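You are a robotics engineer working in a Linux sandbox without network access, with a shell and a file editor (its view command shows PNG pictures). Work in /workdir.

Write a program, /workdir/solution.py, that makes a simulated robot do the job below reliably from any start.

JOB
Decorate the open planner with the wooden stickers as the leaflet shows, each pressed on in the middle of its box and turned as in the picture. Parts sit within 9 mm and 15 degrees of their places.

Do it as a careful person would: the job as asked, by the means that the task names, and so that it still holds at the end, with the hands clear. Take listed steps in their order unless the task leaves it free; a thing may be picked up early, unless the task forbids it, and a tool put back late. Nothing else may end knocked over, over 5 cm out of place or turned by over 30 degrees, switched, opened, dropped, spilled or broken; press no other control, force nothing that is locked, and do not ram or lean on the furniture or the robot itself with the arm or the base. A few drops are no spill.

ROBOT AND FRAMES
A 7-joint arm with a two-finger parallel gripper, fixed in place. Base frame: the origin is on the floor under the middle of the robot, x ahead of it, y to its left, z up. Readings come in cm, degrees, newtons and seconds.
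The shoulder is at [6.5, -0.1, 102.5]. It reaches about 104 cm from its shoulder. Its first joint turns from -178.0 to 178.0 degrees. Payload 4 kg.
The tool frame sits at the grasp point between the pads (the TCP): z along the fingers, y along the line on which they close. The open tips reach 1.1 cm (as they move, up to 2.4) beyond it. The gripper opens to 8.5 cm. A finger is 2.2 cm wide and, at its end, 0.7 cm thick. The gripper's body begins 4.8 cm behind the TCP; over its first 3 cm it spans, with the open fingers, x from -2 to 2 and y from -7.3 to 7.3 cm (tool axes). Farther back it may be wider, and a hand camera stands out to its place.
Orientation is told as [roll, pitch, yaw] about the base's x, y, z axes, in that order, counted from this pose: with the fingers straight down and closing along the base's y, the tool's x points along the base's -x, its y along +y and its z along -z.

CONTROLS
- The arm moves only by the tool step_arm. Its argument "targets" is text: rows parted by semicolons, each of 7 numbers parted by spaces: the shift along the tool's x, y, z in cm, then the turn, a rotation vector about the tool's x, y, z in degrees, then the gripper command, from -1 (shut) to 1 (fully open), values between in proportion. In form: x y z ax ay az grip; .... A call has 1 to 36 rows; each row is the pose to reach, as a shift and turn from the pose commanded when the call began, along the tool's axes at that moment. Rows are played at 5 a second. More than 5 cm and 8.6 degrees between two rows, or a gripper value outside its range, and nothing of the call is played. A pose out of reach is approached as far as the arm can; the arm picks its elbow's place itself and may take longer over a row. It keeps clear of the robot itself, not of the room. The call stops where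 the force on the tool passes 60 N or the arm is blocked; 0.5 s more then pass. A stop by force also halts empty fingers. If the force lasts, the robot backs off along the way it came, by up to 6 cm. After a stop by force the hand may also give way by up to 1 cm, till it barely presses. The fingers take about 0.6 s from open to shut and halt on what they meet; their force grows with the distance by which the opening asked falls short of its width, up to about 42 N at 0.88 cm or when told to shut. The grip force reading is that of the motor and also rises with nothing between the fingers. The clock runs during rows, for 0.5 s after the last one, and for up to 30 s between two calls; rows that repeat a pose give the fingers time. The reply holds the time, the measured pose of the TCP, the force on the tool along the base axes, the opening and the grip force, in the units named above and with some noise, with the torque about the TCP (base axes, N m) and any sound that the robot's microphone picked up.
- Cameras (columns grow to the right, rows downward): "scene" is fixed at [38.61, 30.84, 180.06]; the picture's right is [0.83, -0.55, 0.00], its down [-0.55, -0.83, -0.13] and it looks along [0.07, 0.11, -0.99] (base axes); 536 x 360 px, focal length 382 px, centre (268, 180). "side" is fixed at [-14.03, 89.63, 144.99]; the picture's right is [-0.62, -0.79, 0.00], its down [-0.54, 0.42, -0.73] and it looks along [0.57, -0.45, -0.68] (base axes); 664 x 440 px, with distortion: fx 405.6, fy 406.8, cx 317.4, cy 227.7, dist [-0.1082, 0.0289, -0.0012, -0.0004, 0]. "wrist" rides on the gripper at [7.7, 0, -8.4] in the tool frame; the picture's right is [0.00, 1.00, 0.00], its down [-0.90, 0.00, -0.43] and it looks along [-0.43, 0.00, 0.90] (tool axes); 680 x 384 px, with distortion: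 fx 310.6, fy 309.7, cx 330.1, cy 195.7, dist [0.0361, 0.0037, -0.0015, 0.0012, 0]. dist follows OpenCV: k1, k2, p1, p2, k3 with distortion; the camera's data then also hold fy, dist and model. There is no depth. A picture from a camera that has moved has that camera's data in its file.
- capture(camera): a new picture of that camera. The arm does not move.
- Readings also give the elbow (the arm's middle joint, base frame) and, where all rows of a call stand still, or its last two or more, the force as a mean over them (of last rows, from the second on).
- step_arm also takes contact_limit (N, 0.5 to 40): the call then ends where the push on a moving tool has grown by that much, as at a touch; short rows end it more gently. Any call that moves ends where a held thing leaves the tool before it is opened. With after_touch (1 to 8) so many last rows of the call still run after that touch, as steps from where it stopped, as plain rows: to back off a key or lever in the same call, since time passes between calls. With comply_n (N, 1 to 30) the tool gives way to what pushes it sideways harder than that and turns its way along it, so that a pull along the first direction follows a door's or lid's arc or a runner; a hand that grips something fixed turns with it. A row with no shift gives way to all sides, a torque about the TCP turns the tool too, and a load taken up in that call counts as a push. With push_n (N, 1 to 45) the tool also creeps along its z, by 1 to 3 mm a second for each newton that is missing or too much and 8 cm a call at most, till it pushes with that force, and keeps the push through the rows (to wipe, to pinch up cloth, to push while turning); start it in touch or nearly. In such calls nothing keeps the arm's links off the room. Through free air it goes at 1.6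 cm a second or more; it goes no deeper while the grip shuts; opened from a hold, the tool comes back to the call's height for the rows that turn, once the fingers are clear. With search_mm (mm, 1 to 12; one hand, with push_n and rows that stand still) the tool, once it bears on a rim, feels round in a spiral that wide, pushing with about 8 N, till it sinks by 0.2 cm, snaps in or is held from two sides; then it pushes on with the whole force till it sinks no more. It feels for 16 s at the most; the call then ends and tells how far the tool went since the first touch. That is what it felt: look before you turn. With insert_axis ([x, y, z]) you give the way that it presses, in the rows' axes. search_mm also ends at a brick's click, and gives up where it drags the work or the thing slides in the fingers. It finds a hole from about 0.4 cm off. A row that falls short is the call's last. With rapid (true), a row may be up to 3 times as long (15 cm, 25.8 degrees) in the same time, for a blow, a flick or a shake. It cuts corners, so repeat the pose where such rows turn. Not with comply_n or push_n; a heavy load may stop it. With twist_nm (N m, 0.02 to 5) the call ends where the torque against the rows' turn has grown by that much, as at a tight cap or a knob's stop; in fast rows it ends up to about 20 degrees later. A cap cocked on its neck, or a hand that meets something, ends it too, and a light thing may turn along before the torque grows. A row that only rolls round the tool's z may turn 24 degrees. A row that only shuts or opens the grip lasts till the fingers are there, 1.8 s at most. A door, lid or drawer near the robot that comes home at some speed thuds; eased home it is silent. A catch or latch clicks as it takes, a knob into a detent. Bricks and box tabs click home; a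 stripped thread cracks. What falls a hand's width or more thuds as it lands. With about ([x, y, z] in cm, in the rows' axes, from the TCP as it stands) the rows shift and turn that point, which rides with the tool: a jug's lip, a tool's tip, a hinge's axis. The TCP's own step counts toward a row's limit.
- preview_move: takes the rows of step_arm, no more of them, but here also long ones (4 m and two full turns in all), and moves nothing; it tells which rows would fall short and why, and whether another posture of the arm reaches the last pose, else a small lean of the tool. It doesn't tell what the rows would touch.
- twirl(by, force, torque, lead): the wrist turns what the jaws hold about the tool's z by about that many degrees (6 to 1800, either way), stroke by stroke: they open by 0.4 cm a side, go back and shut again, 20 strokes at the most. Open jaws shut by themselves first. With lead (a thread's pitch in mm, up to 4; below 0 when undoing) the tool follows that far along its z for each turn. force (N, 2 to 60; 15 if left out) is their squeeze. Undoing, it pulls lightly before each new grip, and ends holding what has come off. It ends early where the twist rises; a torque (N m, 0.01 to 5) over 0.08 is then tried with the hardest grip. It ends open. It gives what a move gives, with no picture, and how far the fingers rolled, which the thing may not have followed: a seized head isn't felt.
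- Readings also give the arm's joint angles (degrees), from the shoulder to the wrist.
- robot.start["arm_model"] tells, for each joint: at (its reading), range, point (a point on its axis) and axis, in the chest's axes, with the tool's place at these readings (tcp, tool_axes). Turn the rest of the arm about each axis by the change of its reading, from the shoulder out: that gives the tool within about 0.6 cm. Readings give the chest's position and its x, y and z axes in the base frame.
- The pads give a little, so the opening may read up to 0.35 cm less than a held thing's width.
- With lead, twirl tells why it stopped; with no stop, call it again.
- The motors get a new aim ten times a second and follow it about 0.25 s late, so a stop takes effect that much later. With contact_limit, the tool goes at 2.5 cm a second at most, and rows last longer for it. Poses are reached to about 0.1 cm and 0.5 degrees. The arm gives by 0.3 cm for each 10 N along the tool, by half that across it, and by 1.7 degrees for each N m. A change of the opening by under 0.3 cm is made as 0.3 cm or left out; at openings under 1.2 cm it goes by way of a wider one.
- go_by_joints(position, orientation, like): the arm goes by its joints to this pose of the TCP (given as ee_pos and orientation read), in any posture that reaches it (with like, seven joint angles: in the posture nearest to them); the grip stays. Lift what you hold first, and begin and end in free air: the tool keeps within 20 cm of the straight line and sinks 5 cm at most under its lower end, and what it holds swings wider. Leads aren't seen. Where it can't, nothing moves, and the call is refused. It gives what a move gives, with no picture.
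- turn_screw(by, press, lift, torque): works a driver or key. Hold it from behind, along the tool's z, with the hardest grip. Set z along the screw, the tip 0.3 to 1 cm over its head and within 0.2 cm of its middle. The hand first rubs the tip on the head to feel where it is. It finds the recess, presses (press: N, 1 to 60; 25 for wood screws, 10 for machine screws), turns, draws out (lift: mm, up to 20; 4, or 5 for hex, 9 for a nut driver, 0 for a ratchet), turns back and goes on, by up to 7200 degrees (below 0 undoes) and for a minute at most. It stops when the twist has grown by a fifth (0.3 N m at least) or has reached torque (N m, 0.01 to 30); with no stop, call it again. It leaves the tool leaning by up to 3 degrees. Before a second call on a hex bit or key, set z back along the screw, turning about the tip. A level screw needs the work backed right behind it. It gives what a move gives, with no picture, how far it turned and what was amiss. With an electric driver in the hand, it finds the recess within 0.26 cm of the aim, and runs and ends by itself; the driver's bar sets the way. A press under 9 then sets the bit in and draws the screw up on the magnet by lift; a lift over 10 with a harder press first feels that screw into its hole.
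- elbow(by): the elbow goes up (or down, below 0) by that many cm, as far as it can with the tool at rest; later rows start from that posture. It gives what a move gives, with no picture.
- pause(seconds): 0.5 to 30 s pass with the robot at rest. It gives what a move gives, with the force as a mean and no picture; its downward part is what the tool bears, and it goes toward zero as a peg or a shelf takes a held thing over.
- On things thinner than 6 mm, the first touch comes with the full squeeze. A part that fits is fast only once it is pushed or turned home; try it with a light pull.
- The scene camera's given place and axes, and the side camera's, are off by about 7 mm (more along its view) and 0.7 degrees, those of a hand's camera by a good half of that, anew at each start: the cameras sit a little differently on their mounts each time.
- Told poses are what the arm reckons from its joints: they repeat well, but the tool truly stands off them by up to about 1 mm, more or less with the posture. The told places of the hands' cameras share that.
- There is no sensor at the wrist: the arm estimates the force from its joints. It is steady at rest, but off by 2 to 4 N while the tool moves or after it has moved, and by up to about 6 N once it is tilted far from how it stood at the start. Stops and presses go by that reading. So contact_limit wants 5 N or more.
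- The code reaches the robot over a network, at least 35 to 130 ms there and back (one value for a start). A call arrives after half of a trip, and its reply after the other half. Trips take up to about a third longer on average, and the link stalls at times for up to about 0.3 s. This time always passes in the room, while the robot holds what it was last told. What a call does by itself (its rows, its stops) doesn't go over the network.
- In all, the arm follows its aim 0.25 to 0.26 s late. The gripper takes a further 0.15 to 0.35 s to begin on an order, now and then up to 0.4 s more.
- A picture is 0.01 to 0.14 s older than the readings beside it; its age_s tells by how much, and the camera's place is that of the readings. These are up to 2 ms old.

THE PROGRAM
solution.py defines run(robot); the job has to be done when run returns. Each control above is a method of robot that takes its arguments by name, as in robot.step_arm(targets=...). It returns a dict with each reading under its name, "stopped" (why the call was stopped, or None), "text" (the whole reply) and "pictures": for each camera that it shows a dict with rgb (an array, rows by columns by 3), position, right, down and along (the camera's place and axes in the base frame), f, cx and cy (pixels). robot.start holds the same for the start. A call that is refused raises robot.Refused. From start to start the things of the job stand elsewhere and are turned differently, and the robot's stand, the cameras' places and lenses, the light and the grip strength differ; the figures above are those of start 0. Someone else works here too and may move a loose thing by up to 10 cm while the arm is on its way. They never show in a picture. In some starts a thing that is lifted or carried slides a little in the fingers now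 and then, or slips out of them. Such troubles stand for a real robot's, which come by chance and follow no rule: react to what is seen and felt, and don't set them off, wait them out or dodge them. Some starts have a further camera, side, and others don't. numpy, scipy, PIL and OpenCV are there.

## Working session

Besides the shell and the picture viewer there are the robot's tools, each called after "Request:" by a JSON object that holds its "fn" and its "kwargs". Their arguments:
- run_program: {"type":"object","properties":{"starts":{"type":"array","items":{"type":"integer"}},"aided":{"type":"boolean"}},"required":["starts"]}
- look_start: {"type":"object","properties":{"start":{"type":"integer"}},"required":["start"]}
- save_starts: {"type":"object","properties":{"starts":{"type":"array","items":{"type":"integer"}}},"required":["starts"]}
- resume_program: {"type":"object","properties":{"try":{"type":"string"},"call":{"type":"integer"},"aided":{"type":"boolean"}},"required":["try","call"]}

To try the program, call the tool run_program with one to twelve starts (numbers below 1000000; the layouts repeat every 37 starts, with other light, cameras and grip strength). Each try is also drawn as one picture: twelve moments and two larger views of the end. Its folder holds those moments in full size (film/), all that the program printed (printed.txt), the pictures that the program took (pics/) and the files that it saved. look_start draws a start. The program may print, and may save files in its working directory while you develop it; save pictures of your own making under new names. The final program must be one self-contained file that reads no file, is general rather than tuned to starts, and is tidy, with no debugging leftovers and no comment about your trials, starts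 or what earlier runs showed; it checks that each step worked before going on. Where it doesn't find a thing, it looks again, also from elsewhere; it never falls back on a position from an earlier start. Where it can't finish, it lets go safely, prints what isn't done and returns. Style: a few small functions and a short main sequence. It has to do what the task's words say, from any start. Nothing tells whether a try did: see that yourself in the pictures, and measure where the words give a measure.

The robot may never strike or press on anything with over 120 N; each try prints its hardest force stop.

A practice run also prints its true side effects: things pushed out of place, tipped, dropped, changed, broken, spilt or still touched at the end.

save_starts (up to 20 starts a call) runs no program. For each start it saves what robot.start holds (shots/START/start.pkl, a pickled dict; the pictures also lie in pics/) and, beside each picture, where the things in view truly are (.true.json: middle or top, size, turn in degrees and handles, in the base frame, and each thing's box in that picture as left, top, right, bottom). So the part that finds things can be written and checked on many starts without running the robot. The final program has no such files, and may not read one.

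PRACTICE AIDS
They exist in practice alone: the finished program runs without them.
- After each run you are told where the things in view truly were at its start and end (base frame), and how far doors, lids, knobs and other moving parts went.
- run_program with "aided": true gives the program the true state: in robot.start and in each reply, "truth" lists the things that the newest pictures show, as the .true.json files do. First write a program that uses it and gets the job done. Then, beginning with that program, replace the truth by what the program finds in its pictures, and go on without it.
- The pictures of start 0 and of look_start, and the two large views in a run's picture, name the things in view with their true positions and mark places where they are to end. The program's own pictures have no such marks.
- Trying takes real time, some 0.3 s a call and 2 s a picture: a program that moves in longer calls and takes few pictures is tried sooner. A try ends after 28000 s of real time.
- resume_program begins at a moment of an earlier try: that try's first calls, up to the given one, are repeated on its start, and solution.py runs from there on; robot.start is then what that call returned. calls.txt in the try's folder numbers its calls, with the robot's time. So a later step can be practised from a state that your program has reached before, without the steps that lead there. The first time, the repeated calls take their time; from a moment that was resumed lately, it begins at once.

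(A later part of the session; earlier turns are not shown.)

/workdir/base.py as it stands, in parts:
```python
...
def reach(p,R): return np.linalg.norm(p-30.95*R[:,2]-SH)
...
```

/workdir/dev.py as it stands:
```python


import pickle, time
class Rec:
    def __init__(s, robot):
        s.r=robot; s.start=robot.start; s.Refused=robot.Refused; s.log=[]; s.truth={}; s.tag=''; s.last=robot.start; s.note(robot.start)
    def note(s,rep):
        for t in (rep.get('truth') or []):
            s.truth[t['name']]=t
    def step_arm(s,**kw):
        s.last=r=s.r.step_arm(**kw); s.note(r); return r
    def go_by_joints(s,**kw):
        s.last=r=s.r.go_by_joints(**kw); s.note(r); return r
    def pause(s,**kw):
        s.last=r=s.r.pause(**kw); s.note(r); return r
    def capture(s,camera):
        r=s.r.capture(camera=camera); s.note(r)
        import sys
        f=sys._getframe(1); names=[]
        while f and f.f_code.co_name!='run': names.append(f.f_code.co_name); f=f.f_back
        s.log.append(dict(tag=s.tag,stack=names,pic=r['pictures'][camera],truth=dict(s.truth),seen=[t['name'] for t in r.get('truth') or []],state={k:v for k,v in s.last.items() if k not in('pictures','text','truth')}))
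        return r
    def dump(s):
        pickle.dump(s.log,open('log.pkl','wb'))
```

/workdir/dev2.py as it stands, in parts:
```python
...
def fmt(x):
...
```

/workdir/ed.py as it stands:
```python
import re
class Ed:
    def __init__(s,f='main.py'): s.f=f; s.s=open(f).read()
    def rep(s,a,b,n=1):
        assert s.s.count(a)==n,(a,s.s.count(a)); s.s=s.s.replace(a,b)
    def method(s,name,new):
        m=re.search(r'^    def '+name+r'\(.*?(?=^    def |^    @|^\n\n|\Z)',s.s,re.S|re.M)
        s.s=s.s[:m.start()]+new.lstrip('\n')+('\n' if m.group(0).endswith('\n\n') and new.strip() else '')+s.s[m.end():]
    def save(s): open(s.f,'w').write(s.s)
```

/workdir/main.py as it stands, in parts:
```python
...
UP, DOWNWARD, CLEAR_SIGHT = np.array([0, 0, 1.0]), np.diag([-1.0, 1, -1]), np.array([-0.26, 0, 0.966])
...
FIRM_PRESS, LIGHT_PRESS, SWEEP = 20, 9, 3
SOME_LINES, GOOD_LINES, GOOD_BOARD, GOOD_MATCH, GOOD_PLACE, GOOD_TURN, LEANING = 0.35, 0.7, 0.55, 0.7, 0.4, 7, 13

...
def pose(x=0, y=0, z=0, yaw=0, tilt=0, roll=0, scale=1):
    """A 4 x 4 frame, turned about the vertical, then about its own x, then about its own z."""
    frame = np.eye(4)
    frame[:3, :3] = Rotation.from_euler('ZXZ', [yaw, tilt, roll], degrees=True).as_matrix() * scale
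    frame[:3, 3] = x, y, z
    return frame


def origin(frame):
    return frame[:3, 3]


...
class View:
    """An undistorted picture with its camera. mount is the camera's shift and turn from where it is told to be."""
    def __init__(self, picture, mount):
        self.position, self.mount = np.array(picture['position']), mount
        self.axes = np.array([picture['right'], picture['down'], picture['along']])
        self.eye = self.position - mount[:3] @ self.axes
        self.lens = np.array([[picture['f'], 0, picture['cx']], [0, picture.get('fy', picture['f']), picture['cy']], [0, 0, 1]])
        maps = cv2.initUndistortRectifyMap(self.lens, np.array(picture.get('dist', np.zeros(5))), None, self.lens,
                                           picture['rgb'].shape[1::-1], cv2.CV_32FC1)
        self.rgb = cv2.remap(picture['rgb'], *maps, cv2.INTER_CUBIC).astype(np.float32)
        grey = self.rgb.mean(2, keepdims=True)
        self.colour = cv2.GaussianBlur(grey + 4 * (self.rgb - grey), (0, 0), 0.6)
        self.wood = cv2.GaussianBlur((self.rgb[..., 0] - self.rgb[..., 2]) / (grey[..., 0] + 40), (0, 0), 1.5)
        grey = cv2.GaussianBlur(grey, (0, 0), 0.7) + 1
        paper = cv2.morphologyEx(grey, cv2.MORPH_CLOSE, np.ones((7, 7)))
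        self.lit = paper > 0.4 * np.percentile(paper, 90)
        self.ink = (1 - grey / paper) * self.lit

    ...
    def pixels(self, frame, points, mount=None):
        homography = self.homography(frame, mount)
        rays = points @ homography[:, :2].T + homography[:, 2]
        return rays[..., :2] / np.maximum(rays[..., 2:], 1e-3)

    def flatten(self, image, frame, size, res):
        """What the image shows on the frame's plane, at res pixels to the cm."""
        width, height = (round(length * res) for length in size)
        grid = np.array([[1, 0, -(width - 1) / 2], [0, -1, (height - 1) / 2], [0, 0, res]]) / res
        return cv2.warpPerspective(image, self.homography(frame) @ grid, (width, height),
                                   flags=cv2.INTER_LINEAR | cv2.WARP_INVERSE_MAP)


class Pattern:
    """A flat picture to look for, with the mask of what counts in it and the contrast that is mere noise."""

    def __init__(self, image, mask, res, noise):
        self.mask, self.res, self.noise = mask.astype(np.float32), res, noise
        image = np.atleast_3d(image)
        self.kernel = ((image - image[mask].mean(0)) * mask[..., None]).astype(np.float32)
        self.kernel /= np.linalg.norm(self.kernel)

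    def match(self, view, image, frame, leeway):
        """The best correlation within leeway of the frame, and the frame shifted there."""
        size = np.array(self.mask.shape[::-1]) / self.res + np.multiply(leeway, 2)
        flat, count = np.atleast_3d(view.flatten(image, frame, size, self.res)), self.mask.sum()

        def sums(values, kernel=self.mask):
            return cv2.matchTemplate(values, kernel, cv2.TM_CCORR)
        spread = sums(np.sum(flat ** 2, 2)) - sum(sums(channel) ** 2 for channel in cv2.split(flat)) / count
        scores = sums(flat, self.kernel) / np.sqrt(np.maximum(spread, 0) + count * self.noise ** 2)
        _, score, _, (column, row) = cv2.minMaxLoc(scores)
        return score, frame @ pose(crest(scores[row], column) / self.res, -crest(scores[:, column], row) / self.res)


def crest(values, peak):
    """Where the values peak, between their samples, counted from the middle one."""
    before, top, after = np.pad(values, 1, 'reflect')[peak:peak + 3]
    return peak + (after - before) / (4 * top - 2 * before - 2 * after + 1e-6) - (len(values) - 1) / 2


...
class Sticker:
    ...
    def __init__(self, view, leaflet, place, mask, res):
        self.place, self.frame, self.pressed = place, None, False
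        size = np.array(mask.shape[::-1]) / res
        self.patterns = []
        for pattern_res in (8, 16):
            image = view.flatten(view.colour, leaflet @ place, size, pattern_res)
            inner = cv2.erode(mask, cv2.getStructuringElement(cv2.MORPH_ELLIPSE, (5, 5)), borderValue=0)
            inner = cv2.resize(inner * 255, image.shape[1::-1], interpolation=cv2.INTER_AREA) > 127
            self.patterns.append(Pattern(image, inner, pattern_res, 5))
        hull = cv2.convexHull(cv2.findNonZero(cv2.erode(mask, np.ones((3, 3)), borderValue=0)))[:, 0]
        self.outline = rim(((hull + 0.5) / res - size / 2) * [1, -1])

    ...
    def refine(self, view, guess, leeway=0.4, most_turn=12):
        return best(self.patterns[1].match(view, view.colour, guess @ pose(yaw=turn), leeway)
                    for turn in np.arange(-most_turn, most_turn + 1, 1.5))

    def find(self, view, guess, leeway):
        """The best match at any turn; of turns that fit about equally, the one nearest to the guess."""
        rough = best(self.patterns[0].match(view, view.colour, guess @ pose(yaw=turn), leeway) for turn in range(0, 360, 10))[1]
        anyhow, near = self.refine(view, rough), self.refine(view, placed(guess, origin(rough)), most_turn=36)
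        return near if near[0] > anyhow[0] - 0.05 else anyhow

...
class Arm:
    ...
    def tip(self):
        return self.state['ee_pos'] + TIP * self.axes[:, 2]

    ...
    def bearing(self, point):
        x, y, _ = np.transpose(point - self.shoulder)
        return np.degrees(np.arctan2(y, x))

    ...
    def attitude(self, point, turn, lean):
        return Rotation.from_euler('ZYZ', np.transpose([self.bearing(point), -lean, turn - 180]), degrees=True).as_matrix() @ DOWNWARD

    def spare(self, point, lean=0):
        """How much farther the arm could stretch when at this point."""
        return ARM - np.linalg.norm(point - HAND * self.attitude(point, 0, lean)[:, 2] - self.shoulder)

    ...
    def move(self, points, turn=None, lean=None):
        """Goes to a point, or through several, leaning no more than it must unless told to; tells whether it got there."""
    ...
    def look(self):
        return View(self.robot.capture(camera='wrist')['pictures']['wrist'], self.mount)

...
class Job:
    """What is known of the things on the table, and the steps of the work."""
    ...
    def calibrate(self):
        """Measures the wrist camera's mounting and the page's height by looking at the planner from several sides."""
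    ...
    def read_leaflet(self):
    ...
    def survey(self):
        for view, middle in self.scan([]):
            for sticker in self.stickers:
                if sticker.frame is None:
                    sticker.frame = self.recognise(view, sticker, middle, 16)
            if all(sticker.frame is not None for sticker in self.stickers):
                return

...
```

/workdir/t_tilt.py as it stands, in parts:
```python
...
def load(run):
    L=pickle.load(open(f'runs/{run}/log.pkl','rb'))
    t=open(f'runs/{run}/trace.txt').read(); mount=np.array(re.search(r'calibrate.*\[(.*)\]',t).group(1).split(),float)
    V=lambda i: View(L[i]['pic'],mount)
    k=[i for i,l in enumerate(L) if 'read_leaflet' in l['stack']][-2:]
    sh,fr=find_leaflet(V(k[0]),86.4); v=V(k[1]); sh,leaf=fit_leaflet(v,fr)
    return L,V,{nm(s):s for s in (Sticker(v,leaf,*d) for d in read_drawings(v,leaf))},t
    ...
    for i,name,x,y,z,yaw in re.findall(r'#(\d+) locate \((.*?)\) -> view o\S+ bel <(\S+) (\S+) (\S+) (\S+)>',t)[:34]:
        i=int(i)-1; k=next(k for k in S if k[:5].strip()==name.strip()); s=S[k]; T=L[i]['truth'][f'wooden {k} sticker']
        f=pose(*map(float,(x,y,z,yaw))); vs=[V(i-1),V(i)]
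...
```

View /workdir/v/a.png

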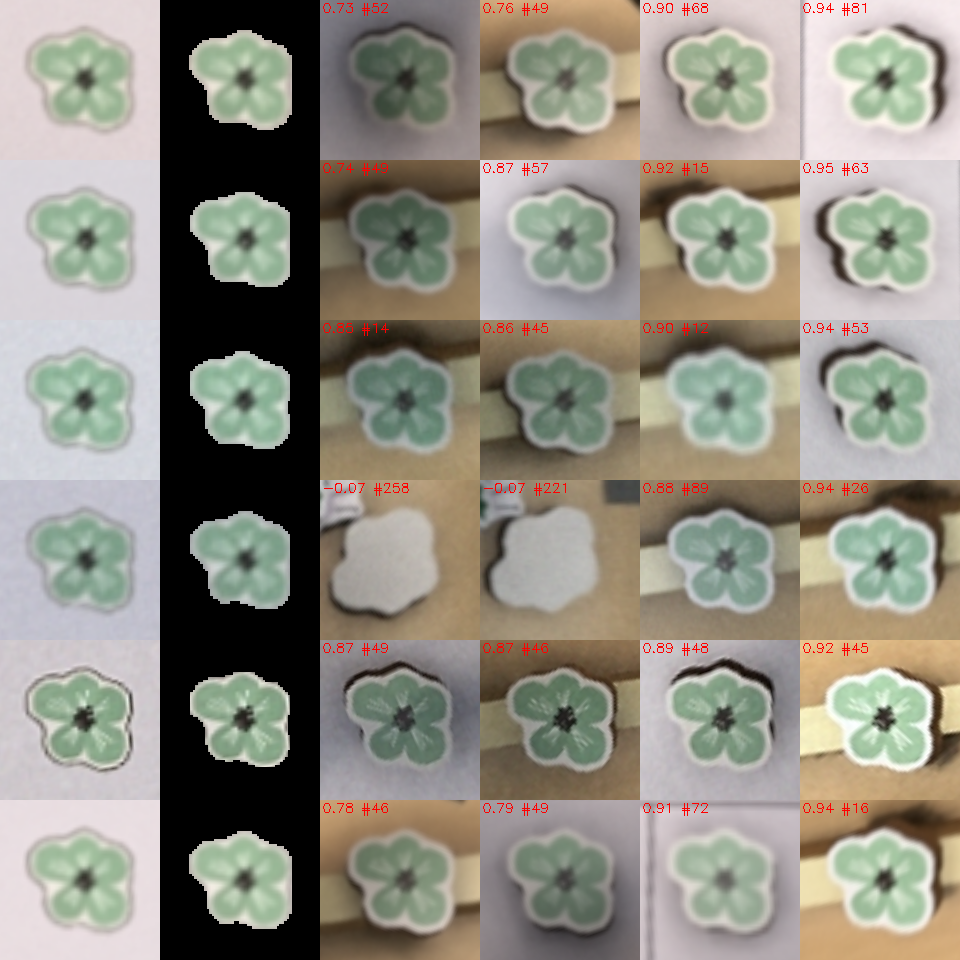

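```bash
cd /workdir && cat > t_var.py <<'E'
import main
from t_tilt import *
cv2.setNumThreads(1)
mode=sys.argv[1]
class P2(Pattern):
    def __init__(self, image, mask, res, noise):
        self.mask, self.res, self.noise = mask.astype(np.float32), res, noise
        image=np.atleast_3d(image)
        n=3 if image.shape[2]==3 and 'g' in mode else 1
        light=np.linalg.qr((np.array([np.ones(mask.shape),*np.indices(mask.shape)])*mask)[:n].reshape(n,-1).T)[0]
        values=(image*mask[...,None]).reshape(mask.size,-1)
        values=values-light@(light.T@values)
        self.kernel=np.float32(values.reshape(image.shape)/np.linalg.norm(values))
        self.light=np.float32(light.T.reshape(n,*mask.shape))
    def match(self, view, image, frame, leeway):
        size = np.array(self.mask.shape[::-1]) / self.res + np.multiply(leeway, 2)
        flat, count = np.atleast_3d(view.flatten(image, frame, size, self.res)), self.mask.sum()
        def sums(values, kernel=self.mask):
            return cv2.matchTemplate(values, np.ascontiguousarray(kernel), cv2.TM_CCORR)
        spread = sums(np.sum(flat ** 2, 2)) - sum(sums(channel,l) ** 2 for channel in cv2.split(flat) for l in self.light)
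        scores = sums(flat, self.kernel) / np.sqrt(np.maximum(spread, 0) + count * self.noise ** 2)
        _, score, _, (column, row) = cv2.minMaxLoc(scores)
        return score, frame @ pose(crest(scores[row], column) / self.res, -crest(scores[:, column], row) / self.res)
main.Pattern=P2
oi=View.__init__
def vi(self,p,m):
    oi(self,p,m)
    if 'l' in mode:
        r=np.log(np.maximum(self.rgb,0)+40)*160; grey=r.mean(2,keepdims=True); self.colour=cv2.GaussianBlur(grey-800+4*(r-grey),(0,0),0.6)
    if 's' in mode:
        r=np.sqrt(np.maximum(self.rgb,0)+10)*24; grey=r.mean(2,keepdims=True); self.colour=cv2.GaussianBlur(grey-250+4*(r-grey),(0,0),0.6)
View.__init__=vi
true={}; false={}; rng=np.random.default_rng(0); t0=time.time()
for run in sys.argv[2:]:
    L,V,S,t=load(run)
    for i,l in enumerate(L):
        if not any(k in l['stack'] for k in('locate','stays','inspect','survey')): continue
        v=V(i); tip=np.array(l['state']['ee_pos'])
        for k,s in S.items():
            T=l['truth'].get(f'wooden {k} sticker')
            if T is None: continue
            f=pose(*T['centre'][:2],T['centre'][2]+0.22,T['yaw']); p=v.pixels(f,np.zeros(2))
            if 60<p[0]<620 and 40<p[1]<215 and np.linalg.norm(v.eye-origin(f))<32 and T['name'] in l['seen'] and T['tilt']<8:
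                true.setdefault(k,[]).append(s.refine(v,f,0.4,3)[0])
            if i%6==0 and np.hypot(*(f[:2,3]-tip[:2]))>20:
                sc,g=s.find(v,pose(*tip[:2],76),9)
                if v.pixels(g,np.zeros(2))[1]<290: false.setdefault(k,[]).append(sc)
print(mode,round(time.time()-t0))
for k in true: print(f'{k[:5]:6}',np.percentile(true[k],[0,2,10,50]).round(2),np.percentile(false[k],[50,90,100]).round(2))
E
R="032_start5 032_start16 032_start1 015_start10"
(python t_var.py n $R > v/n.txt; python t_var.py lg $R > v/lg.txt) & (python t_var.py g $R > v/g.txt;python t_var.py sg $R > v/sg.txt); wait; paste v/n.txt v/g.txt; paste v/lg.txt v/sg.txt
```

```text
n 103	g 151
leaf   [0.92 0.92 0.94 0.96] [0.6  0.72 0.77]	leaf   [0.93 0.93 0.95 0.96] [0.69 0.73 0.78]
wrap   [0.93 0.94 0.95 0.96] [0.5  0.58 0.59]	wrap   [0.94 0.95 0.96 0.96] [0.54 0.58 0.6 ]
lilac  [0.91 0.92 0.93 0.95] [0.21 0.35 0.36]	lilac  [0.94 0.94 0.95 0.96] [0.27 0.38 0.39]
amber  [0.87 0.91 0.93 0.96] [0.3  0.74 0.75]	amber  [0.95 0.95 0.96 0.97] [0.39 0.74 0.75]
star   [0.92 0.93 0.95 0.98] [0.48 0.55 0.58]	star   [0.94 0.96 0.97 0.98] [0.58 0.65 0.68]
fir t  [0.92 0.92 0.94 0.96] [0.53 0.58 0.62]	fir t  [0.94 0.94 0.94 0.96] [0.62 0.68 0.69]
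orang  [0.9  0.91 0.93 0.95] [0.37 0.71 0.84]	orang  [0.91 0.92 0.93 0.96] [0.43 0.72 0.85]
llama  [0.79 0.85 0.87 0.93] [0.58 0.64 0.65]	llama  [0.85 0.89 0.92 0.94] [0.62 0.74 0.75]
mint   [0.73 0.75 0.82 0.91] [0.36 0.41 0.41]	mint   [0.88 0.89 0.9  0.93] [0.42 0.45 0.46]
robin  [0.91 0.94 0.95 0.98] [0.44 0.55 0.56]	robin  [0.92 0.94 0.97 0.98] [0.53 0.55 0.56]
holly  [0.93 0.94 0.96 0.97] [0.53 0.67 0.67]	holly  [0.94 0.95 0.96 0.97] [0.56 0.68 0.7 ]
lg 151	sg 161
leaf   [0.91 0.91 0.94 0.97] [0.67 0.71 0.74]	leaf   [0.92 0.92 0.94 0.97] [0.68 0.72 0.76]
wrap   [0.94 0.94 0.95 0.96] [0.53 0.57 0.61]	wrap   [0.95 0.95 0.95 0.96] [0.54 0.58 0.6 ]
lilac  [0.94 0.94 0.95 0.96] [0.25 0.33 0.34]	lilac  [0.94 0.94 0.95 0.96] [0.26 0.35 0.37]
amber  [0.95 0.95 0.96 0.97] [0.36 0.74 0.75]	amber  [0.95 0.95 0.96 0.97] [0.37 0.74 0.75]
star   [0.95 0.95 0.97 0.98] [0.6  0.68 0.7 ]	star   [0.95 0.95 0.97 0.98] [0.6  0.67 0.68]
fir t  [0.93 0.93 0.94 0.96] [0.59 0.65 0.67]	fir t  [0.93 0.94 0.95 0.96] [0.61 0.67 0.68]
orang  [0.9  0.91 0.93 0.96] [0.42 0.71 0.84]	orang  [0.91 0.92 0.93 0.96] [0.43 0.72 0.84]
llama  [0.88 0.89 0.93 0.96] [0.55 0.68 0.7 ]	llama  [0.87 0.89 0.93 0.95] [0.59 0.71 0.72]
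mint   [0.86 0.88 0.91 0.94] [0.48 0.55 0.56]	mint   [0.87 0.89 0.91 0.94] [0.47 0.52 0.52]
robin  [0.91 0.92 0.96 0.98] [0.5  0.56 0.56]	robin  [0.92 0.93 0.97 0.98] [0.51 0.56 0.56]
holly  [0.94 0.94 0.96 0.97] [0.59 0.68 0.71]	holly  [0.94 0.95 0.96 0.97] [0.58 0.69 0.71]
```

```bash
cd /workdir && cp main.py main_v4.py && python - <<'E'
from ed import Ed
e=Ed()
e.rep('''    """A flat picture to look for, with the mask of what counts in it and the contrast that is mere noise."""

    def __init__(self, image, mask, res, noise):
        self.mask, self.res, self.noise = mask.astype(np.float32), res, noise
        image = np.atleast_3d(image)
        self.kernel = ((image - image[mask].mean(0)) * mask[..., None]).astype(np.float32)
        self.kernel /= np.linalg.norm(self.kernel)
''','''    """A flat picture to look for, with the mask of what counts in it and the contrast that is mere noise.
    How brightly it is lit doesn't count; if it may be shaded, nor does a slope in that light."""

    def __init__(self, image, mask, res, noise, shaded=False):
        self.mask, self.res, self.noise = np.float32(mask), res, noise
        lights = np.float32([mask, *np.indices(mask.shape) * mask] if shaded else [mask])
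        self.lights = np.linalg.qr(lights.reshape(len(lights), -1).T)[0].T.reshape(lights.shape).copy()
        self.kernel = np.float32(np.atleast_3d(image) * mask[..., None])
        self.kernel -= np.tensordot(self.lights, np.tensordot(self.lights, self.kernel), (0, 0))
        self.kernel /= np.linalg.norm(self.kernel)
''')
e.rep("sum(sums(channel) ** 2 for channel in cv2.split(flat)) / count","sum(sums(channel, light) ** 2 for channel in cv2.split(flat) for light in self.lights)")
e.rep("""        grey = self.rgb.mean(2, keepdims=True)
        self.colour = cv2.GaussianBlur(grey + 4 * (self.rgb - grey), (0, 0), 0.6)
""","""        grey, tones = self.rgb.mean(2, keepdims=True), 160 * np.log((self.rgb + 40) / 150)
        self.colour = cv2.GaussianBlur(4 * tones - 3 * tones.mean(2, keepdims=True), (0, 0), 0.6)
""")
e.rep("Pattern(image, inner, pattern_res, 5)","Pattern(image, inner, pattern_res, 5, shaded=True)")
e.rep("= 0.35, 0.7, 0.55, 0.7, 0.4, 7, 13","= 0.35, 0.7, 0.55, 0.75, 0.4, 7, 13")
e.save()
E
python t_mint.py 032_start5 032_start16; cat main.py dev.py dev2.py x_drop.py > solution.py
```

```text
032_start5 11 0.89 0.89 0.91 0.91 0.92 0.92 0.92 0.92 0.93 0.93 0.93 0.94 0.94 0.94 0.95 0.95 0.95 0.95 0.95 0.95 0.96 0.96 0.96
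032_start16 11 0.92 0.93 0.93 0.93 0.93 0.93 0.93 0.93 0.94 0.94 0.94 0.94 0.94 0.95 0.95 0.95 0.96 0.96 0.96 0.96 0.96 0.96
```

Request:
{"fn": "run_program", "kwargs": {"starts": [16,17,35], "aided": true}}

```text
start 16: the program ran to its end; ended at 2122 s after 1093 calls; force stops 0; side effects: none; picture: runs/033_start16/film.png
truly, at the start (base frame, cm): open planner middle [38.5, 50.6, 75.2], turned -36.0 degrees; wooden robin sticker middle [2.3, 73.9, 76.0], turned -38.0 degrees; wooden mint flower sticker middle [7.6, 68.5, 76.0], turned -54.0 degrees; wooden fir tree sticker middle [13.1, 63.3, 76.0], turned -41.0 degrees; wooden orange flower sticker middle [8.3, 79.8, 76.0], turned -50.0 degrees; wooden holly sticker middle [13.4, 74.2, 76.0], turned -35.0 degrees; wooden llama sticker middle [19.0, 69.2, 76.0], turned -48.0 degrees; wooden leaf sticker middle [47.3, 29.5, 76.0], turned -41.0 degrees; wooden wrap presents sticker middle [52.3, 24.0, 76.0], turned -57.0 degrees; wooden lilac flower sticker middle [57.4, 18.4, 76.0], turned -44.0 degrees; wooden star sticker middle [53.5, 35.3, 76.0], turned -53.0 degrees; wooden amber flower sticker middle [58.5, 29.7, 76.0], turned -38.0 degrees
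truly, at the end (base frame, cm): open planner middle [38.5, 50.7, 75.2], turned -36.0 degrees; wooden robin sticker middle [42.4, 49.8, 75.4], turned -35.0 degrees; wooden mint flower sticker middle [35.0, 52.6, 75.4], turned -37.0 degrees; wooden fir tree sticker middle [38.0, 43.3, 75.4], turned -36.0 degrees; wooden orange flower sticker middle [32.0, 48.4, 75.4], turned -35.0 degrees; wooden holly sticker middle [44.8, 52.5, 75.4], turned -37.0 degrees; wooden llama sticker middle [21.9, 55.2, 74.2], turned -153.0 degrees; wooden leaf sticker middle [44.8, 38.1, 74.8], turned -104.0 degrees; wooden wrap presents sticker middle [44.3, 43.4, 75.4], turned -34.0 degrees; wooden lilac flower sticker middle [31.0, 55.6, 75.4], turned -35.0 degrees; wooden star sticker middle [49.1, 49.9, 75.4], turned -35.0 degrees; wooden amber flower sticker middle [38.0, 56.6, 75.4], turned -36.0 degrees; sticker leaflet middle [55.8, 75.2, 87.3], turned -40.0 degrees; short sticker board middle [55.1, 27.2, 74.9], turned -48.0 degrees; long sticker board middle [10.6, 71.9, 74.9], turned -46.0 degrees
Not done: the sticker for the box at (-9, -6) cm on the planner is not pressed on in its place.
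Not done: the sticker for the box at (9, -7) cm on the planner is not pressed on in its place.
robi:75.0/0 robi:74.2/0 ambe:75.4/0 ambe:75.4/0 holl:74.2/0 holl:74.2/0 fir :74.2/0 fir :74.2/0 oran:74.2/0 oran:74.9/33 mint:75.4/0 mint:75.4/0 lila:74.2/0 lila:74.2/0 wrap:75.0/0 wrap:75.4/0 star:75.0/0 star:74.2/0 llam:74.2/180 leaf:74.8/49
ambe 0.1/0 lila 0.1/1 mint 0.1/-1 llam 7.1/-117 oran 0.1/1 holl 0.1/-1 star 0.1/1 robi 0.1/1 wrap 0.1/2 fir  0.0/0 leaf 3.5/-68 
2121.5 0 slips {'pick': 31, 'press': 9, 'sweep': 6, 'see_b': 54, 'seek_': 4, 'slide': 2, 'play': 0, 'move': 25} 0 0

start 17: the program ran to its end; ended at 2208 s after 1043 calls; force stops 0; side effects: none; picture: runs/033_start17/film.png
truly, at the start (base frame, cm): open planner middle [30.3, 49.2, 75.2], turned 89.0 degrees; wooden robin sticker middle [-1.7, 69.6, 76.0], turned -31.0 degrees; wooden mint flower sticker middle [4.2, 64.8, 76.0], turned -47.0 degrees; wooden fir tree sticker middle [10.4, 60.4, 76.0], turned -34.0 degrees; wooden orange flower sticker middle [3.6, 76.1, 76.0], turned -43.0 degrees; wooden holly sticker middle [9.3, 71.2, 76.0], turned -28.0 degrees; wooden llama sticker middle [15.5, 66.9, 76.0], turned -41.0 degrees; wooden leaf sticker middle [42.2, 28.1, 76.0], turned -48.0 degrees; wooden wrap presents sticker middle [46.5, 22.0, 76.0], turned -64.0 degrees; wooden lilac flower sticker middle [50.8, 15.8, 76.0], turned -51.0 degrees; wooden star sticker middle [49.1, 33.1, 76.0], turned -60.0 degrees; wooden amber flower sticker middle [53.3, 26.9, 76.0], turned -45.0 degrees
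truly, at the end (base frame, cm): open planner middle [30.3, 49.0, 75.2], turned 89.0 degrees; wooden robin sticker middle [28.9, 52.8, 75.4], turned 90.0 degrees; wooden mint flower sticker middle [30.7, 44.9, 75.4], turned 89.0 degrees; wooden fir tree sticker middle [36.6, 52.7, 75.4], turned 90.0 degrees; wooden orange flower sticker middle [35.8, 44.9, 75.4], turned 89.0 degrees; wooden holly sticker middle [25.1, 53.0, 75.4], turned 88.0 degrees; wooden llama sticker middle [35.7, 39.8, 75.4], turned 88.0 degrees; wooden leaf sticker middle [36.9, 57.8, 75.4], turned 90.0 degrees; wooden wrap presents sticker middle [33.1, 57.8, 75.4], turned 85.0 degrees; wooden lilac flower sticker middle [30.5, 39.9, 75.4], turned 90.0 degrees; wooden star sticker middle [24.9, 57.9, 75.4], turned 89.0 degrees; wooden amber flower sticker middle [25.8, 45.2, 75.4], turned 89.0 degrees; sticker leaflet middle [53.1, 65.5, 87.3], turned -47.0 degrees; short sticker board middle [49.9, 24.6, 74.9], turned -55.0 degrees; long sticker board middle [6.1, 71.4, 74.9], turned -37.0 degrees
robi:75.0/0 robi:74.2/0 ambe:75.4/0 ambe:75.4/0 holl:75.0/0 holl:74.2/0 fir :75.4/0 oran:75.4/0 oran:75.4/0 mint:75.0/0 mint:75.4/0 lila:74.2/0 lila:74.2/0 wrap:75.5/19 wrap:74.2/0 llam:74.2/0 llam:75.4/0 star:75.4/0 leaf:75.4/0 leaf:75.4/0 fir :74.3/5
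ambe 0.1/0 lila 0.2/1 mint 0.1/0 llam 0.2/-1 oran 0.0/0 holl 0.1/-1 star 0.1/0 robi 0.1/1 wrap 0.1/-4 fir  0.1/1 leaf 0.1/1 
2208.5 0 slips {'pick': 35, 'press': 12, 'sweep': 7, 'see_b': 23, 'seek_': 3, 'slide': 8, 'play': 0, 'move': 47} 0 0

start 35: the program ran to its end; ended at 4291 s after 1998 calls; force stops 0; side effects: none; picture: runs/033_start35/film.png
truly, at the start (base frame, cm): open planner middle [35.3, 41.2, 75.2], turned -49.0 degrees; wooden robin sticker middle [3.0, 58.8, 76.0], turned -39.0 degrees; wooden mint flower sticker middle [8.2, 53.3, 76.0], turned -55.0 degrees; wooden fir tree sticker middle [13.6, 48.0, 76.0], turned -42.0 degrees; wooden orange flower sticker middle [9.2, 64.5, 76.0], turned -51.0 degrees; wooden holly sticker middle [14.1, 58.8, 76.0], turned -36.0 degrees; wooden llama sticker middle [19.6, 53.7, 76.0], turned -49.0 degrees; wooden leaf sticker middle [46.2, 15.7, 76.0], turned -38.0 degrees; wooden wrap presents sticker middle [51.5, 10.5, 76.0], turned -54.0 degrees; wooden lilac flower sticker middle [56.8, 5.1, 76.0], turned -41.0 degrees; wooden star sticker middle [52.2, 21.8, 76.0], turned -50.0 degrees; wooden amber flower sticker middle [57.4, 16.4, 76.0], turned -35.0 degrees; long sticker board middle [11.3, 56.1, 74.9], turned -46.0 degrees
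truly, at the end (base frame, cm): open planner middle [35.4, 41.2, 75.2], turned -50.0 degrees; wooden robin sticker middle [39.0, 39.3, 75.4], turned -50.0 degrees; wooden mint flower sticker middle [32.4, 43.9, 75.4], turned -50.0 degrees; wooden fir tree sticker middle [33.1, 34.2, 75.4], turned -49.0 degrees; wooden orange flower sticker middle [26.9, 53.2, 74.2], turned -43.0 degrees; wooden holly sticker middle [41.8, 41.4, 75.4], turned -50.0 degrees; wooden llama sticker middle [25.7, 50.4, 74.3], turned -36.0 degrees; wooden leaf sticker middle [46.4, 15.5, 76.0], turned -38.0 degrees; wooden wrap presents sticker middle [39.3, 32.7, 75.4], turned -52.0 degrees; wooden lilac flower sticker middle [51.1, 29.2, 74.2], turned -38.0 degrees; wooden star sticker middle [44.9, 20.8, 74.2], turned -27.0 degrees; wooden amber flower sticker middle [36.3, 46.9, 75.4], turned -50.0 degrees; sticker leaflet middle [58.0, 55.8, 87.3], turned -56.0 degrees; long sticker board middle [11.0, 56.6, 74.9], turned -46.0 degrees; short sticker board middle [54.6, 13.1, 74.9], turned -45.0 degrees
Not done: the sticker for the box at (-4, -6) cm on the planner is not pressed on in its place.
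Not done: the sticker for the box at (-9, -1) cm on the planner is not pressed on in its place.
Not done: the sticker for the box at (-9, -6) cm on the planner is not pressed on in its place.
Not done: the sticker for the box at (9, 6) cm on the planner is not pressed on in its place.
robi:74.2/0 robi:75.4/0 ambe:74.2/0 ambe:74.2/0 holl:75.0/0 holl:74.2/0 fir :74.2/0 fir :74.2/0 oran:74.2/0 mint:75.4/0 mint:75.4/0 lila:75.0/0 lila:74.2/0 llam:74.8/28 wrap:75.0/0 wrap:74.2/0 star:75.0/0 star:74.2/0 llam:74.3/4
ambe 0.1/0 lila 28.6/12 mint 0.0/0 llam 6.0/14 oran 12.6/7 holl 0.2/0 star 17.1/23 robi 0.0/0 wrap 0.1/-2 fir  0.1/1 leaf 17.9/12 
4291.1 1 slips {'pick': 89, 'press': 7, 'sweep': 100, 'see_b': 2, 'seek_': 4, 'slide': 0, 'play': 1, 'move': 713} 0 0
```

```bash
cd /workdir; grep -n " move \| play " runs/033_start35/trace.txt | cut -c1-200 | awk 'NR<=40 || NR%60==0'
```

```text
2:26 #5 move ([27.5, 30.7, 91.3] 0 42) -> False o8.51 at [28.4, 31.9, 91.4] j [51.7, 2.9, -3.4, 144.9, -5.5, -5.2, 5.3]
6:79 #11 move ([9.2, 52.6, 102.7] 0 10) -> True o8.51 at [9.0, 52.5, 102.6] j [48.9, 40.2, -74.3, 77.3, -136.3, -81.4, 147.5]
14:143 #17 move ([39.0, 39.0, 76.9] -39.64 0.00) -> False o0.0 at [29.7, 32.3, 79.1] j [21.5, 42.4, -48.4, 112.4, -135.4, -45.9, 91.3]
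15:143 #17 move ([39.0, 39.0, 76.9] -39.64) -> False o0.0 at [29.7, 32.3, 79.1] j [21.5, 42.4, -48.4, 112.4, -135.4, -45.9, 91.3]
26:196 #22 move ([39.0, 39.0, 76.9] -39.64) -> False o0.0 at [35.6, 36.4, 78.9] j [20.4, 50.1, -51.4, 99.1, -132.6, -55.0, 105.7]
49:290 #31 move ([36.1, 47.2, 76.9] -47.26) -> False o0.0 at [37.2, 22.9, 77.8] j [0.0, 46.5, -55.0, 115.5, -126.6, -47.6, 114.8]
56:319 #34 move ([36.1, 47.1, 76.9] -42.27) -> False o0.0 at [25.6, 36.7, 78.9] j [26.1, 48.6, -57.3, 109.3, -127.7, -53.2, 100.7]
78:410 #43 move ([41.7, 42.0, 76.9] -44.50) -> False o0.0 at [14.6, 54.3, 78.6] j [54.5, 58.9, -54.0, 81.3, -130.0, -65.2, 83.1]
85:441 #46 move ([41.7, 41.9, 76.9] -39.51) -> False o0.0 at [20.5, 40.6, 77.7] j [36.1, 51.0, -56.0, 106.9, -126.3, -53.6, 80.6]
91:468 #48 play () -> False o0.0stopped in row 19: the held thing left the tool; the commanded pose is now the measured one
92:468 #48 move ([41.7, 42.0, 76.9] -44.50) -> False o0.0 at [36.6, 34.6, 76.0] j [16.7, 54.3, -53.2, 101.1, -126.8, -53.7, 89.9]
102:504 #51 move ([35.0, 43.3, 82.2]) -> True o3.47 at [34.8, 43.2, 82.2] j [22.5, 61.4, -70.7, 86.6, -120.6, -74.7, 163.8]
111:535 #54 move ([6.8, 45.7, 82.2]) -> True o0.0 at [6.7, 45.6, 82.2] j [49.9, 58.7, -74.2, 99.5, -119.9, -72.0, 156.6]
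112:540 #55 move ([13.6, 48.0, 82.2]) -> True o0.0 at [13.7, 48.0, 82.2] j [43.7, 60.3, -72.9, 93.4, -120.3, -73.1, 160.6]
118:562 #57 move ([33.1, 33.9, 76.9] -31.15) -> False o0.0 at [24.2, 33.9, 77.7] j [24.6, 47.1, -56.2, 116.1, -125.4, -47.9, 88.9]
125:590 #60 move ([33.1, 33.9, 76.9] -31.15) -> False o0.0 at [29.5, 32.0, 78.9] j [16.8, 46.8, -57.3, 113.5, -127.0, -50.5, 95.3]
147:683 #69 move ([28.5, 40.7, 76.9] -15.92) -> False o0.0 at [22.5, 46.6, 78.0] j [37.5, 58.5, -61.1, 94.1, -123.3, -63.3, 112.6]
151:702 #71 move ([20.8, 47.2, 77.7] 60.07) -> True o3.81 at [20.8, 47.1, 78.0] j [37.6, 92.6, -107.4, 94.0, -88.4, -107.6, 175.2]
152:702 #71 move ([20.8, 47.2, 74.7] 60.07) -> False o3.81 at [20.8, 47.1, 78.0] j [37.5, 92.5, -107.4, 94.0, -88.5, -107.5, 175.2]
154:704 #71 move ([15.1, 43.0, 82.2]) -> True o3.81 at [15.2, 43.0, 82.2] j [37.6, 80.8, -101.8, 103.1, -101.5, -99.5, 169.1]
155:710 #72 move ([20.5, 47.2, 82.2]) -> True o3.81 at [20.4, 47.2, 82.1] j [40.3, 92.9, -116.1, 91.9, -88.2, -115.8, 175.3]
158:717 #73 move ([20.6, 47.3, 77.7] 64.81) -> False o3.81 at [20.5, 47.0, 82.0] j [40.7, 93.9, -117.5, 92.2, -87.1, -117.3, 175.2]
160:718 #73 move ([15.2, 43.0, 82.2]) -> True o3.81 at [15.2, 43.0, 82.2] j [39.4, 86.6, -108.6, 102.9, -97.7, -107.5, 167.3]
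161:724 #74 move ([20.5, 47.2, 82.2]) -> True o3.81 at [20.5, 47.2, 82.2] j [39.7, 91.0, -113.5, 91.5, -90.1, -113.6, 175.6]
164:733 #75 move ([18.8, 45.2, 78.2] -29.20) -> True o0.0 at [18.8, 45.2, 78.2] j [34.8, 81.3, -93.8, 99.0, -99.2, -92.2, 90.7]
165:734 #75 move ([18.8, 45.2, 74.9] -29.20) -> True o0.0 at [18.8, 45.2, 74.9] j [34.9, 84.2, -91.4, 99.7, -96.1, -90.4, 90.4]
168:742 #75 move ([20.9, 47.3, 77.2]) -> True o0.0 at [20.9, 47.3, 77.2] j [35.1, 81.9, -92.1, 93.5, -98.3, -91.5, 96.3]
169:743 #75 move ([26.7, 43.2, 82.2]) -> True o0.0 at [26.6, 43.3, 82.2] j [25.8, 77.8, -96.5, 95.4, -102.5, -94.9, 94.4]
170:749 #76 move ([23.0, 49.0, 82.2]) -> True o0.0 at [23.0, 48.9, 82.1] j [35.8, 78.2, -94.9, 86.0, -101.6, -96.1, 100.4]
173:758 #77 move ([22.7, 49.0, 77.7] 58.03) -> True o3.81 at [22.8, 49.0, 78.1] j [37.7, 92.1, -107.1, 88.6, -87.4, -107.0, 175.5]
174:759 #77 move ([22.7, 49.0, 74.9] 58.03) -> False o3.81 at [22.9, 48.9, 78.0] j [38.0, 93.3, -108.6, 88.8, -86.1, -108.6, 175.6]
176:760 #77 move ([16.7, 45.4, 82.2]) -> True o3.81 at [16.7, 45.4, 82.2] j [38.5, 82.2, -102.5, 97.6, -99.4, -101.5, 168.7]
177:766 #78 move ([22.4, 49.0, 82.2]) -> True o3.81 at [22.4, 49.1, 82.2] j [39.4, 90.6, -113.0, 87.0, -88.3, -112.4, 175.6]
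180:773 #79 move ([22.7, 49.0, 77.7] 58.01) -> False o3.81 at [22.4, 49.1, 82.1] j [39.4, 90.6, -112.8, 87.2, -88.2, -112.4, 175.4]
182:774 #79 move ([16.7, 45.3, 82.2]) -> True o3.81 at [16.7, 45.3, 82.2] j [38.7, 83.5, -104.0, 97.6, -98.5, -103.1, 168.4]
183:780 #80 move ([22.4, 49.0, 82.2]) -> True o3.81 at [22.3, 49.0, 82.1] j [38.8, 89.1, -110.6, 86.7, -90.3, -110.3, 175.4]
186:789 #81 move ([20.7, 47.0, 78.2] -27.64) -> True o0.0 at [20.7, 47.1, 78.2] j [35.3, 82.6, -94.8, 93.8, -97.7, -94.3, 95.4]
187:790 #81 move ([20.7, 47.0, 74.9] -27.64) -> True o0.0 at [20.7, 47.0, 74.9] j [35.0, 85.4, -92.3, 95.0, -94.8, -92.0, 95.1]
190:798 #81 move ([22.8, 49.1, 77.2]) -> True o0.0 at [22.8, 49.1, 77.2] j [35.5, 83.2, -93.1, 88.6, -96.7, -93.2, 100.8]
191:799 #81 move ([28.7, 45.1, 82.2]) -> True o0.0 at [28.6, 45.1, 82.2] j [26.9, 79.2, -97.2, 89.9, -100.7, -96.9, 99.5]
231:902 #95 move ([24.5, 50.8, 77.7] 64.25) -> False o3.81 at [24.3, 50.8, 82.1] j [38.9, 87.5, -108.2, 81.2, -90.1, -108.3, 175.3]
364:1222 #127 move ([42.4, 20.6, 74.9] -74.47) -> True o0.0 at [42.4, 20.6, 74.9] j [-13.2, 80.6, -88.6, 110.2, -98.5, -85.5, 38.6]
477:1532 #158 move ([21.1, 47.8, 77.7] 61.85) -> False o4.56 at [20.7, 47.8, 82.2] j [41.3, 93.8, -117.8, 91.0, -86.1, -117.5, 175.2]
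601:1840 #193 move ([46.8, 22.7, 82.2]) -> True o0.0 at [46.8, 22.8, 82.2] j [-10.2, 75.1, -93.7, 97.5, -104.9, -92.0, 115.1]
728:2143 #222 move ([24.6, 50.7, 77.7] 62.84) -> False o3.75 at [24.4, 50.7, 82.0] j [38.7, 87.8, -108.5, 81.6, -89.9, -108.3, 175.6]
848:2437 #262 move ([51.1, 29.2, 77.7] 97.91) -> False o3.47 at [50.8, 29.5, 82.2] j [2.0, 88.4, -109.6, 82.2, -89.2, -109.5, 175.3]
965:2727 #297 move ([17.5, 45.2, 82.2]) -> True o0.0 at [17.6, 45.2, 82.2] j [37.0, 81.6, -101.7, 98.0, -99.7, -100.2, 168.8]
1095:3042 #327 move ([46.6, 19.2, 78.2] 19.72) -> True o0.0 at [46.5, 19.2, 78.1] j [-14.9, 85.2, -98.9, 102.9, -97.1, -97.4, 136.0]
1222:3352 #355 move ([23.7, 53.2, 78.2] -26.63) -> True o0.0 at [23.7, 53.1, 78.2] j [39.9, 75.0, -80.8, 78.6, -106.6, -84.3, 108.3]
1344:3654 #391 move ([20.6, 47.4, 75.0] -42.85) -> True o0.0 at [20.6, 47.5, 75.1] j [35.4, 82.8, -89.3, 94.1, -97.2, -88.7, 80.5]
1479:3994 #421 move ([46.6, 19.2, 78.2] 19.76) -> True o0.0 at [46.6, 19.1, 78.2] j [-14.5, 85.3, -99.2, 102.8, -96.7, -98.2, 135.9]
```

```bash
cd /workdir && python - <<'E'
from ed import Ed
e=Ed()
e.method('look_at','''
    def swing(self, point, turn, lean):
        """Goes through free air by the joints, which keeps the elbow up and the wrist from turning over."""
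        axes = self.attitude(point, turn, lean)
        try:
            self.state = self.robot.go_by_joints(
                position=(point - TIP * axes[:, 2]).tolist(),
                orientation=Rotation.from_matrix(axes @ DOWNWARD).as_euler('xyz', degrees=True).tolist(),
                like=[float(self.bearing(point)), *self.robot.start['joint angles'][1:6], float(turn)])
        except self.robot.Refused:
            self.move(point, turn, lean)

    def look_at(self, point, distance, turn=0, lean=0):
        """A picture with the point in the middle of what the fingers leave clear, from within the arm's reach."""
        for lean in sorted(range(80), key=lambda other: abs(other - lean)):
            tip = point
            for _ in range(4):
                tip = point - self.attitude(tip, turn, lean) @ (CLEAR_SIGHT * distance + self.camera)
            if 0 <= self.spare(tip, lean) <= ARM - FOLDED:
                break
        self.swing(tip, turn, lean)
        return self.look()
''')
e.rep('''# The hand: from the TCP to the fingertips, from these to the wrist, and from the wrist to the shoulder at most.
TIP, HAND, ARM = 2.33, 33.3, 72.8''','''# The hand: from the TCP to the fingertips, from these to the wrist, and from the wrist to the shoulder at most and at least.
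TIP, HAND, ARM, FOLDED = 2.33, 33.3, 72.8, 28''')
e.save()
E
cat > x_views.py <<'E'

def real_run(robot):
    og=robot.go_by_joints
    def g(**k):
        try: r=og(**k)
        except robot.Refused as e: print('REFUSED',e,k); raise
        print(round(r['t']),r['stopped'] or '',np.round(np.subtract(r['ee_pos'],k['position']),1),np.round(r['joint angles']).astype(int)); return r
    robot.go_by_joints=g
    job=Job(robot); job.calibrate(); job.read_leaflet(); job.survey()
    print(fmt(job.planner),job.arm.mount.round(2),len(job.stickers),sum(s.frame is not None for s in job.stickers))
E
cat main.py dev.py dev2.py x_views.py > solution.py
```

```text
(no output)
```

Request:
{"fn": "run_program", "kwargs": {"starts": [35,16], "aided": true}}

```text
start 35: the program ran to its end; ended at 99 s after 31 calls; force stops 0; side effects: none; picture: runs/034_start35/film.png
truly, at the start (base frame, cm): open planner middle [35.3, 41.2, 75.2], turned -49.0 degrees; wooden robin sticker middle [3.0, 58.8, 76.0], turned -39.0 degrees; wooden mint flower sticker middle [8.2, 53.3, 76.0], turned -55.0 degrees; wooden fir tree sticker middle [13.6, 48.0, 76.0], turned -42.0 degrees; wooden orange flower sticker middle [9.2, 64.5, 76.0], turned -51.0 degrees; wooden holly sticker middle [14.1, 58.8, 76.0], turned -36.0 degrees; wooden llama sticker middle [19.6, 53.7, 76.0], turned -49.0 degrees; wooden leaf sticker middle [46.2, 15.7, 76.0], turned -38.0 degrees; wooden wrap presents sticker middle [51.5, 10.5, 76.0], turned -54.0 degrees; wooden lilac flower sticker middle [56.8, 5.1, 76.0], turned -41.0 degrees; wooden star sticker middle [52.2, 21.8, 76.0], turned -50.0 degrees; wooden amber flower sticker middle [57.4, 16.4, 76.0], turned -35.0 degrees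; long sticker board middle [11.3, 56.1, 74.9], turned -46.0 degrees
truly, at the end (base frame, cm): open planner middle [35.3, 41.2, 75.2], turned -49.0 degrees; wooden robin sticker middle [3.0, 58.8, 76.0], turned -39.0 degrees; wooden mint flower sticker middle [8.2, 53.3, 76.0], turned -55.0 degrees; wooden fir tree sticker middle [13.6, 48.0, 76.0], turned -42.0 degrees; wooden orange flower sticker middle [9.2, 64.5, 76.0], turned -51.0 degrees; wooden holly sticker middle [14.1, 58.8, 76.0], turned -36.0 degrees; wooden llama sticker middle [19.6, 53.7, 76.0], turned -49.0 degrees; wooden leaf sticker middle [46.2, 15.7, 76.0], turned -38.0 degrees; wooden wrap presents sticker middle [51.5, 10.5, 76.0], turned -54.0 degrees; wooden lilac flower sticker middle [56.8, 5.1, 76.0], turned -41.0 degrees; wooden star sticker middle [52.2, 21.8, 76.0], turned -50.0 degrees; wooden amber flower sticker middle [57.4, 16.4, 76.0], turned -35.0 degrees; long sticker board middle [11.3, 56.1, 74.9], turned -46.0 degrees
7  [0. 0. 0.] [43  2 -4 98  0 64  0]
10  [-0.   0.1  0. ] [ 44  33 -19  84  11  64 -24]
18  [ 0. -0. -0.] [ 54  32  -2  82   1  66 109]
30  [-0. -0. -0.] [  59   32    7   82   -4   66 -106]
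36  [ 0. -0. -0.] [53 32 -3 82  2 66 -1]
39  [ 0.  -0.  -0.1] [ -3   6 -61 135  35  10 -34]
45  [0. 0. 0.] [ 53 -10  -1 138   2  -7  -1]
50  [-0. -0. -0.] [ 38  18 -11 137  -5 -35   6]
57  [0. 0. 0.] [ 16  23 -11  78   5  69  -4]
59  [-0.  0. -0.] [  2  34 -22  86  14  63  17]
60  [-0.  0. -0.] [  2  34 -22  86  14  63  18]
96  [-0.1 -0.  -0. ] [ 79  23 -11  78   5  69  -4]
98  [-0.   0.1 -0. ] [ 86  39   2  72  -2  68 -39]
99  [ 0.   0.  -0.1] [ 86  40   3  72  -2  68 -40]
<35.3 41.2 75.20 -50> [-0.28 -0.15 -0.46 -0.05 -0.25  0.18] 11 11
ambe 37.3/14 lila 50.7/8 mint 25.9/-6 llam 11.0/0 oran 30.7/-2 holl 32.6/13 star 17.7/-1 robi 40.9/10 wrap 25.4/-5 fir  24.0/7 leaf 17.5/11 
99.2 0 slips {'pick': 0, 'press': 0, 'sweep': 0, 'see_b': 2, 'seek_': 1, 'slide': 0, 'play': 0, 'move': 0} 0 0

start 16: the program ran to its end; ended at 97 s after 31 calls; force stops 0; side effects: none; picture: runs/034_start16/film.png
truly, at the start (base frame, cm): open planner middle [38.5, 50.6, 75.2], turned -36.0 degrees; wooden robin sticker middle [2.3, 73.9, 76.0], turned -38.0 degrees; wooden mint flower sticker middle [7.6, 68.5, 76.0], turned -54.0 degrees; wooden fir tree sticker middle [13.1, 63.3, 76.0], turned -41.0 degrees; wooden orange flower sticker middle [8.3, 79.8, 76.0], turned -50.0 degrees; wooden holly sticker middle [13.4, 74.2, 76.0], turned -35.0 degrees; wooden llama sticker middle [19.0, 69.2, 76.0], turned -48.0 degrees; wooden leaf sticker middle [47.3, 29.5, 76.0], turned -41.0 degrees; wooden wrap presents sticker middle [52.3, 24.0, 76.0], turned -57.0 degrees; wooden lilac flower sticker middle [57.4, 18.4, 76.0], turned -44.0 degrees; wooden star sticker middle [53.5, 35.3, 76.0], turned -53.0 degrees; wooden amber flower sticker middle [58.5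, 29.7, 76.0], turned -38.0 degrees
truly, at the end (base frame, cm): open planner middle [38.5, 50.6, 75.2], turned -36.0 degrees; wooden robin sticker middle [2.3, 73.9, 76.0], turned -38.0 degrees; wooden mint flower sticker middle [7.6, 68.5, 76.0], turned -54.0 degrees; wooden fir tree sticker middle [13.1, 63.3, 76.0], turned -41.0 degrees; wooden orange flower sticker middle [8.3, 79.8, 76.0], turned -50.0 degrees; wooden holly sticker middle [13.4, 74.2, 76.0], turned -35.0 degrees; wooden llama sticker middle [19.0, 69.2, 76.0], turned -48.0 degrees; wooden leaf sticker middle [47.3, 29.5, 76.0], turned -41.0 degrees; wooden wrap presents sticker middle [52.3, 24.0, 76.0], turned -57.0 degrees; wooden lilac flower sticker middle [57.4, 18.4, 76.0], turned -44.0 degrees; wooden star sticker middle [53.5, 35.3, 76.0], turned -53.0 degrees; wooden amber flower sticker middle [58.5, 29.7, 76.0], turned -38.0 degrees; long sticker board middle [10.6, 71.4, 74.9], turned -45.0 degrees
6  [-0. -0. -0.] [ 45  20 -10  77   4  69  -3]
8  [-0.  0.  0.] [57 44  1 63 -1 73 -2]
15  [ 0.  -0.   0.1] [ 56  44  -2  59   1  77 110]
27  [ 0. -0.  0.] [  59   44    5   60   -4   76 -108]
33  [ 0.1  0.  -0. ] [56 44 -2 60  2 76 -1]
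38  [-0.  -0.   0.1] [ 48  12 -10 137 -11 -10  12]
42  [ 0.   0.  -0.1] [ 43   5 -15 131  -4 -19   5]
48  [-0.  0.  0.] [ 53  33  -4 119  -2 -37   3]
56  [-0.   0.   0.1] [31 34  2 59 -1 77  1]
58  [-0.1 -0.   0. ] [27 39 -1 73  1 68 13]
58  [-0.  -0.1  0.1] [27 39 -1 73  1 68 13]
93  [-0.   0.1  0.1] [86 34  4 58 -3 77  2]
96  [-0. -0. -0.] [ 88  66  10  17 -10  96 -39]
97  [ 0. -0.  0.] [ 88  64  10  21 -10  93 -38]
<38.5 50.5 75.23 -36> [ 0.03  0.24  0.15 -0.1   0.1   0.21] 11 11
ambe 33.7/-2 lila 45.5/-8 mint 31.7/-18 llam 20.0/-12 oran 39.3/-14 holl 38.1/1 star 15.2/-17 robi 46.9/-2 wrap 20.9/-21 fir  32.0/-5 leaf 11.8/-5 
97.1 0 slips {'pick': 0, 'press': 0, 'sweep': 0, 'see_b': 2, 'seek_': 1, 'slide': 0, 'play': 0, 'move': 0} 0 0
```

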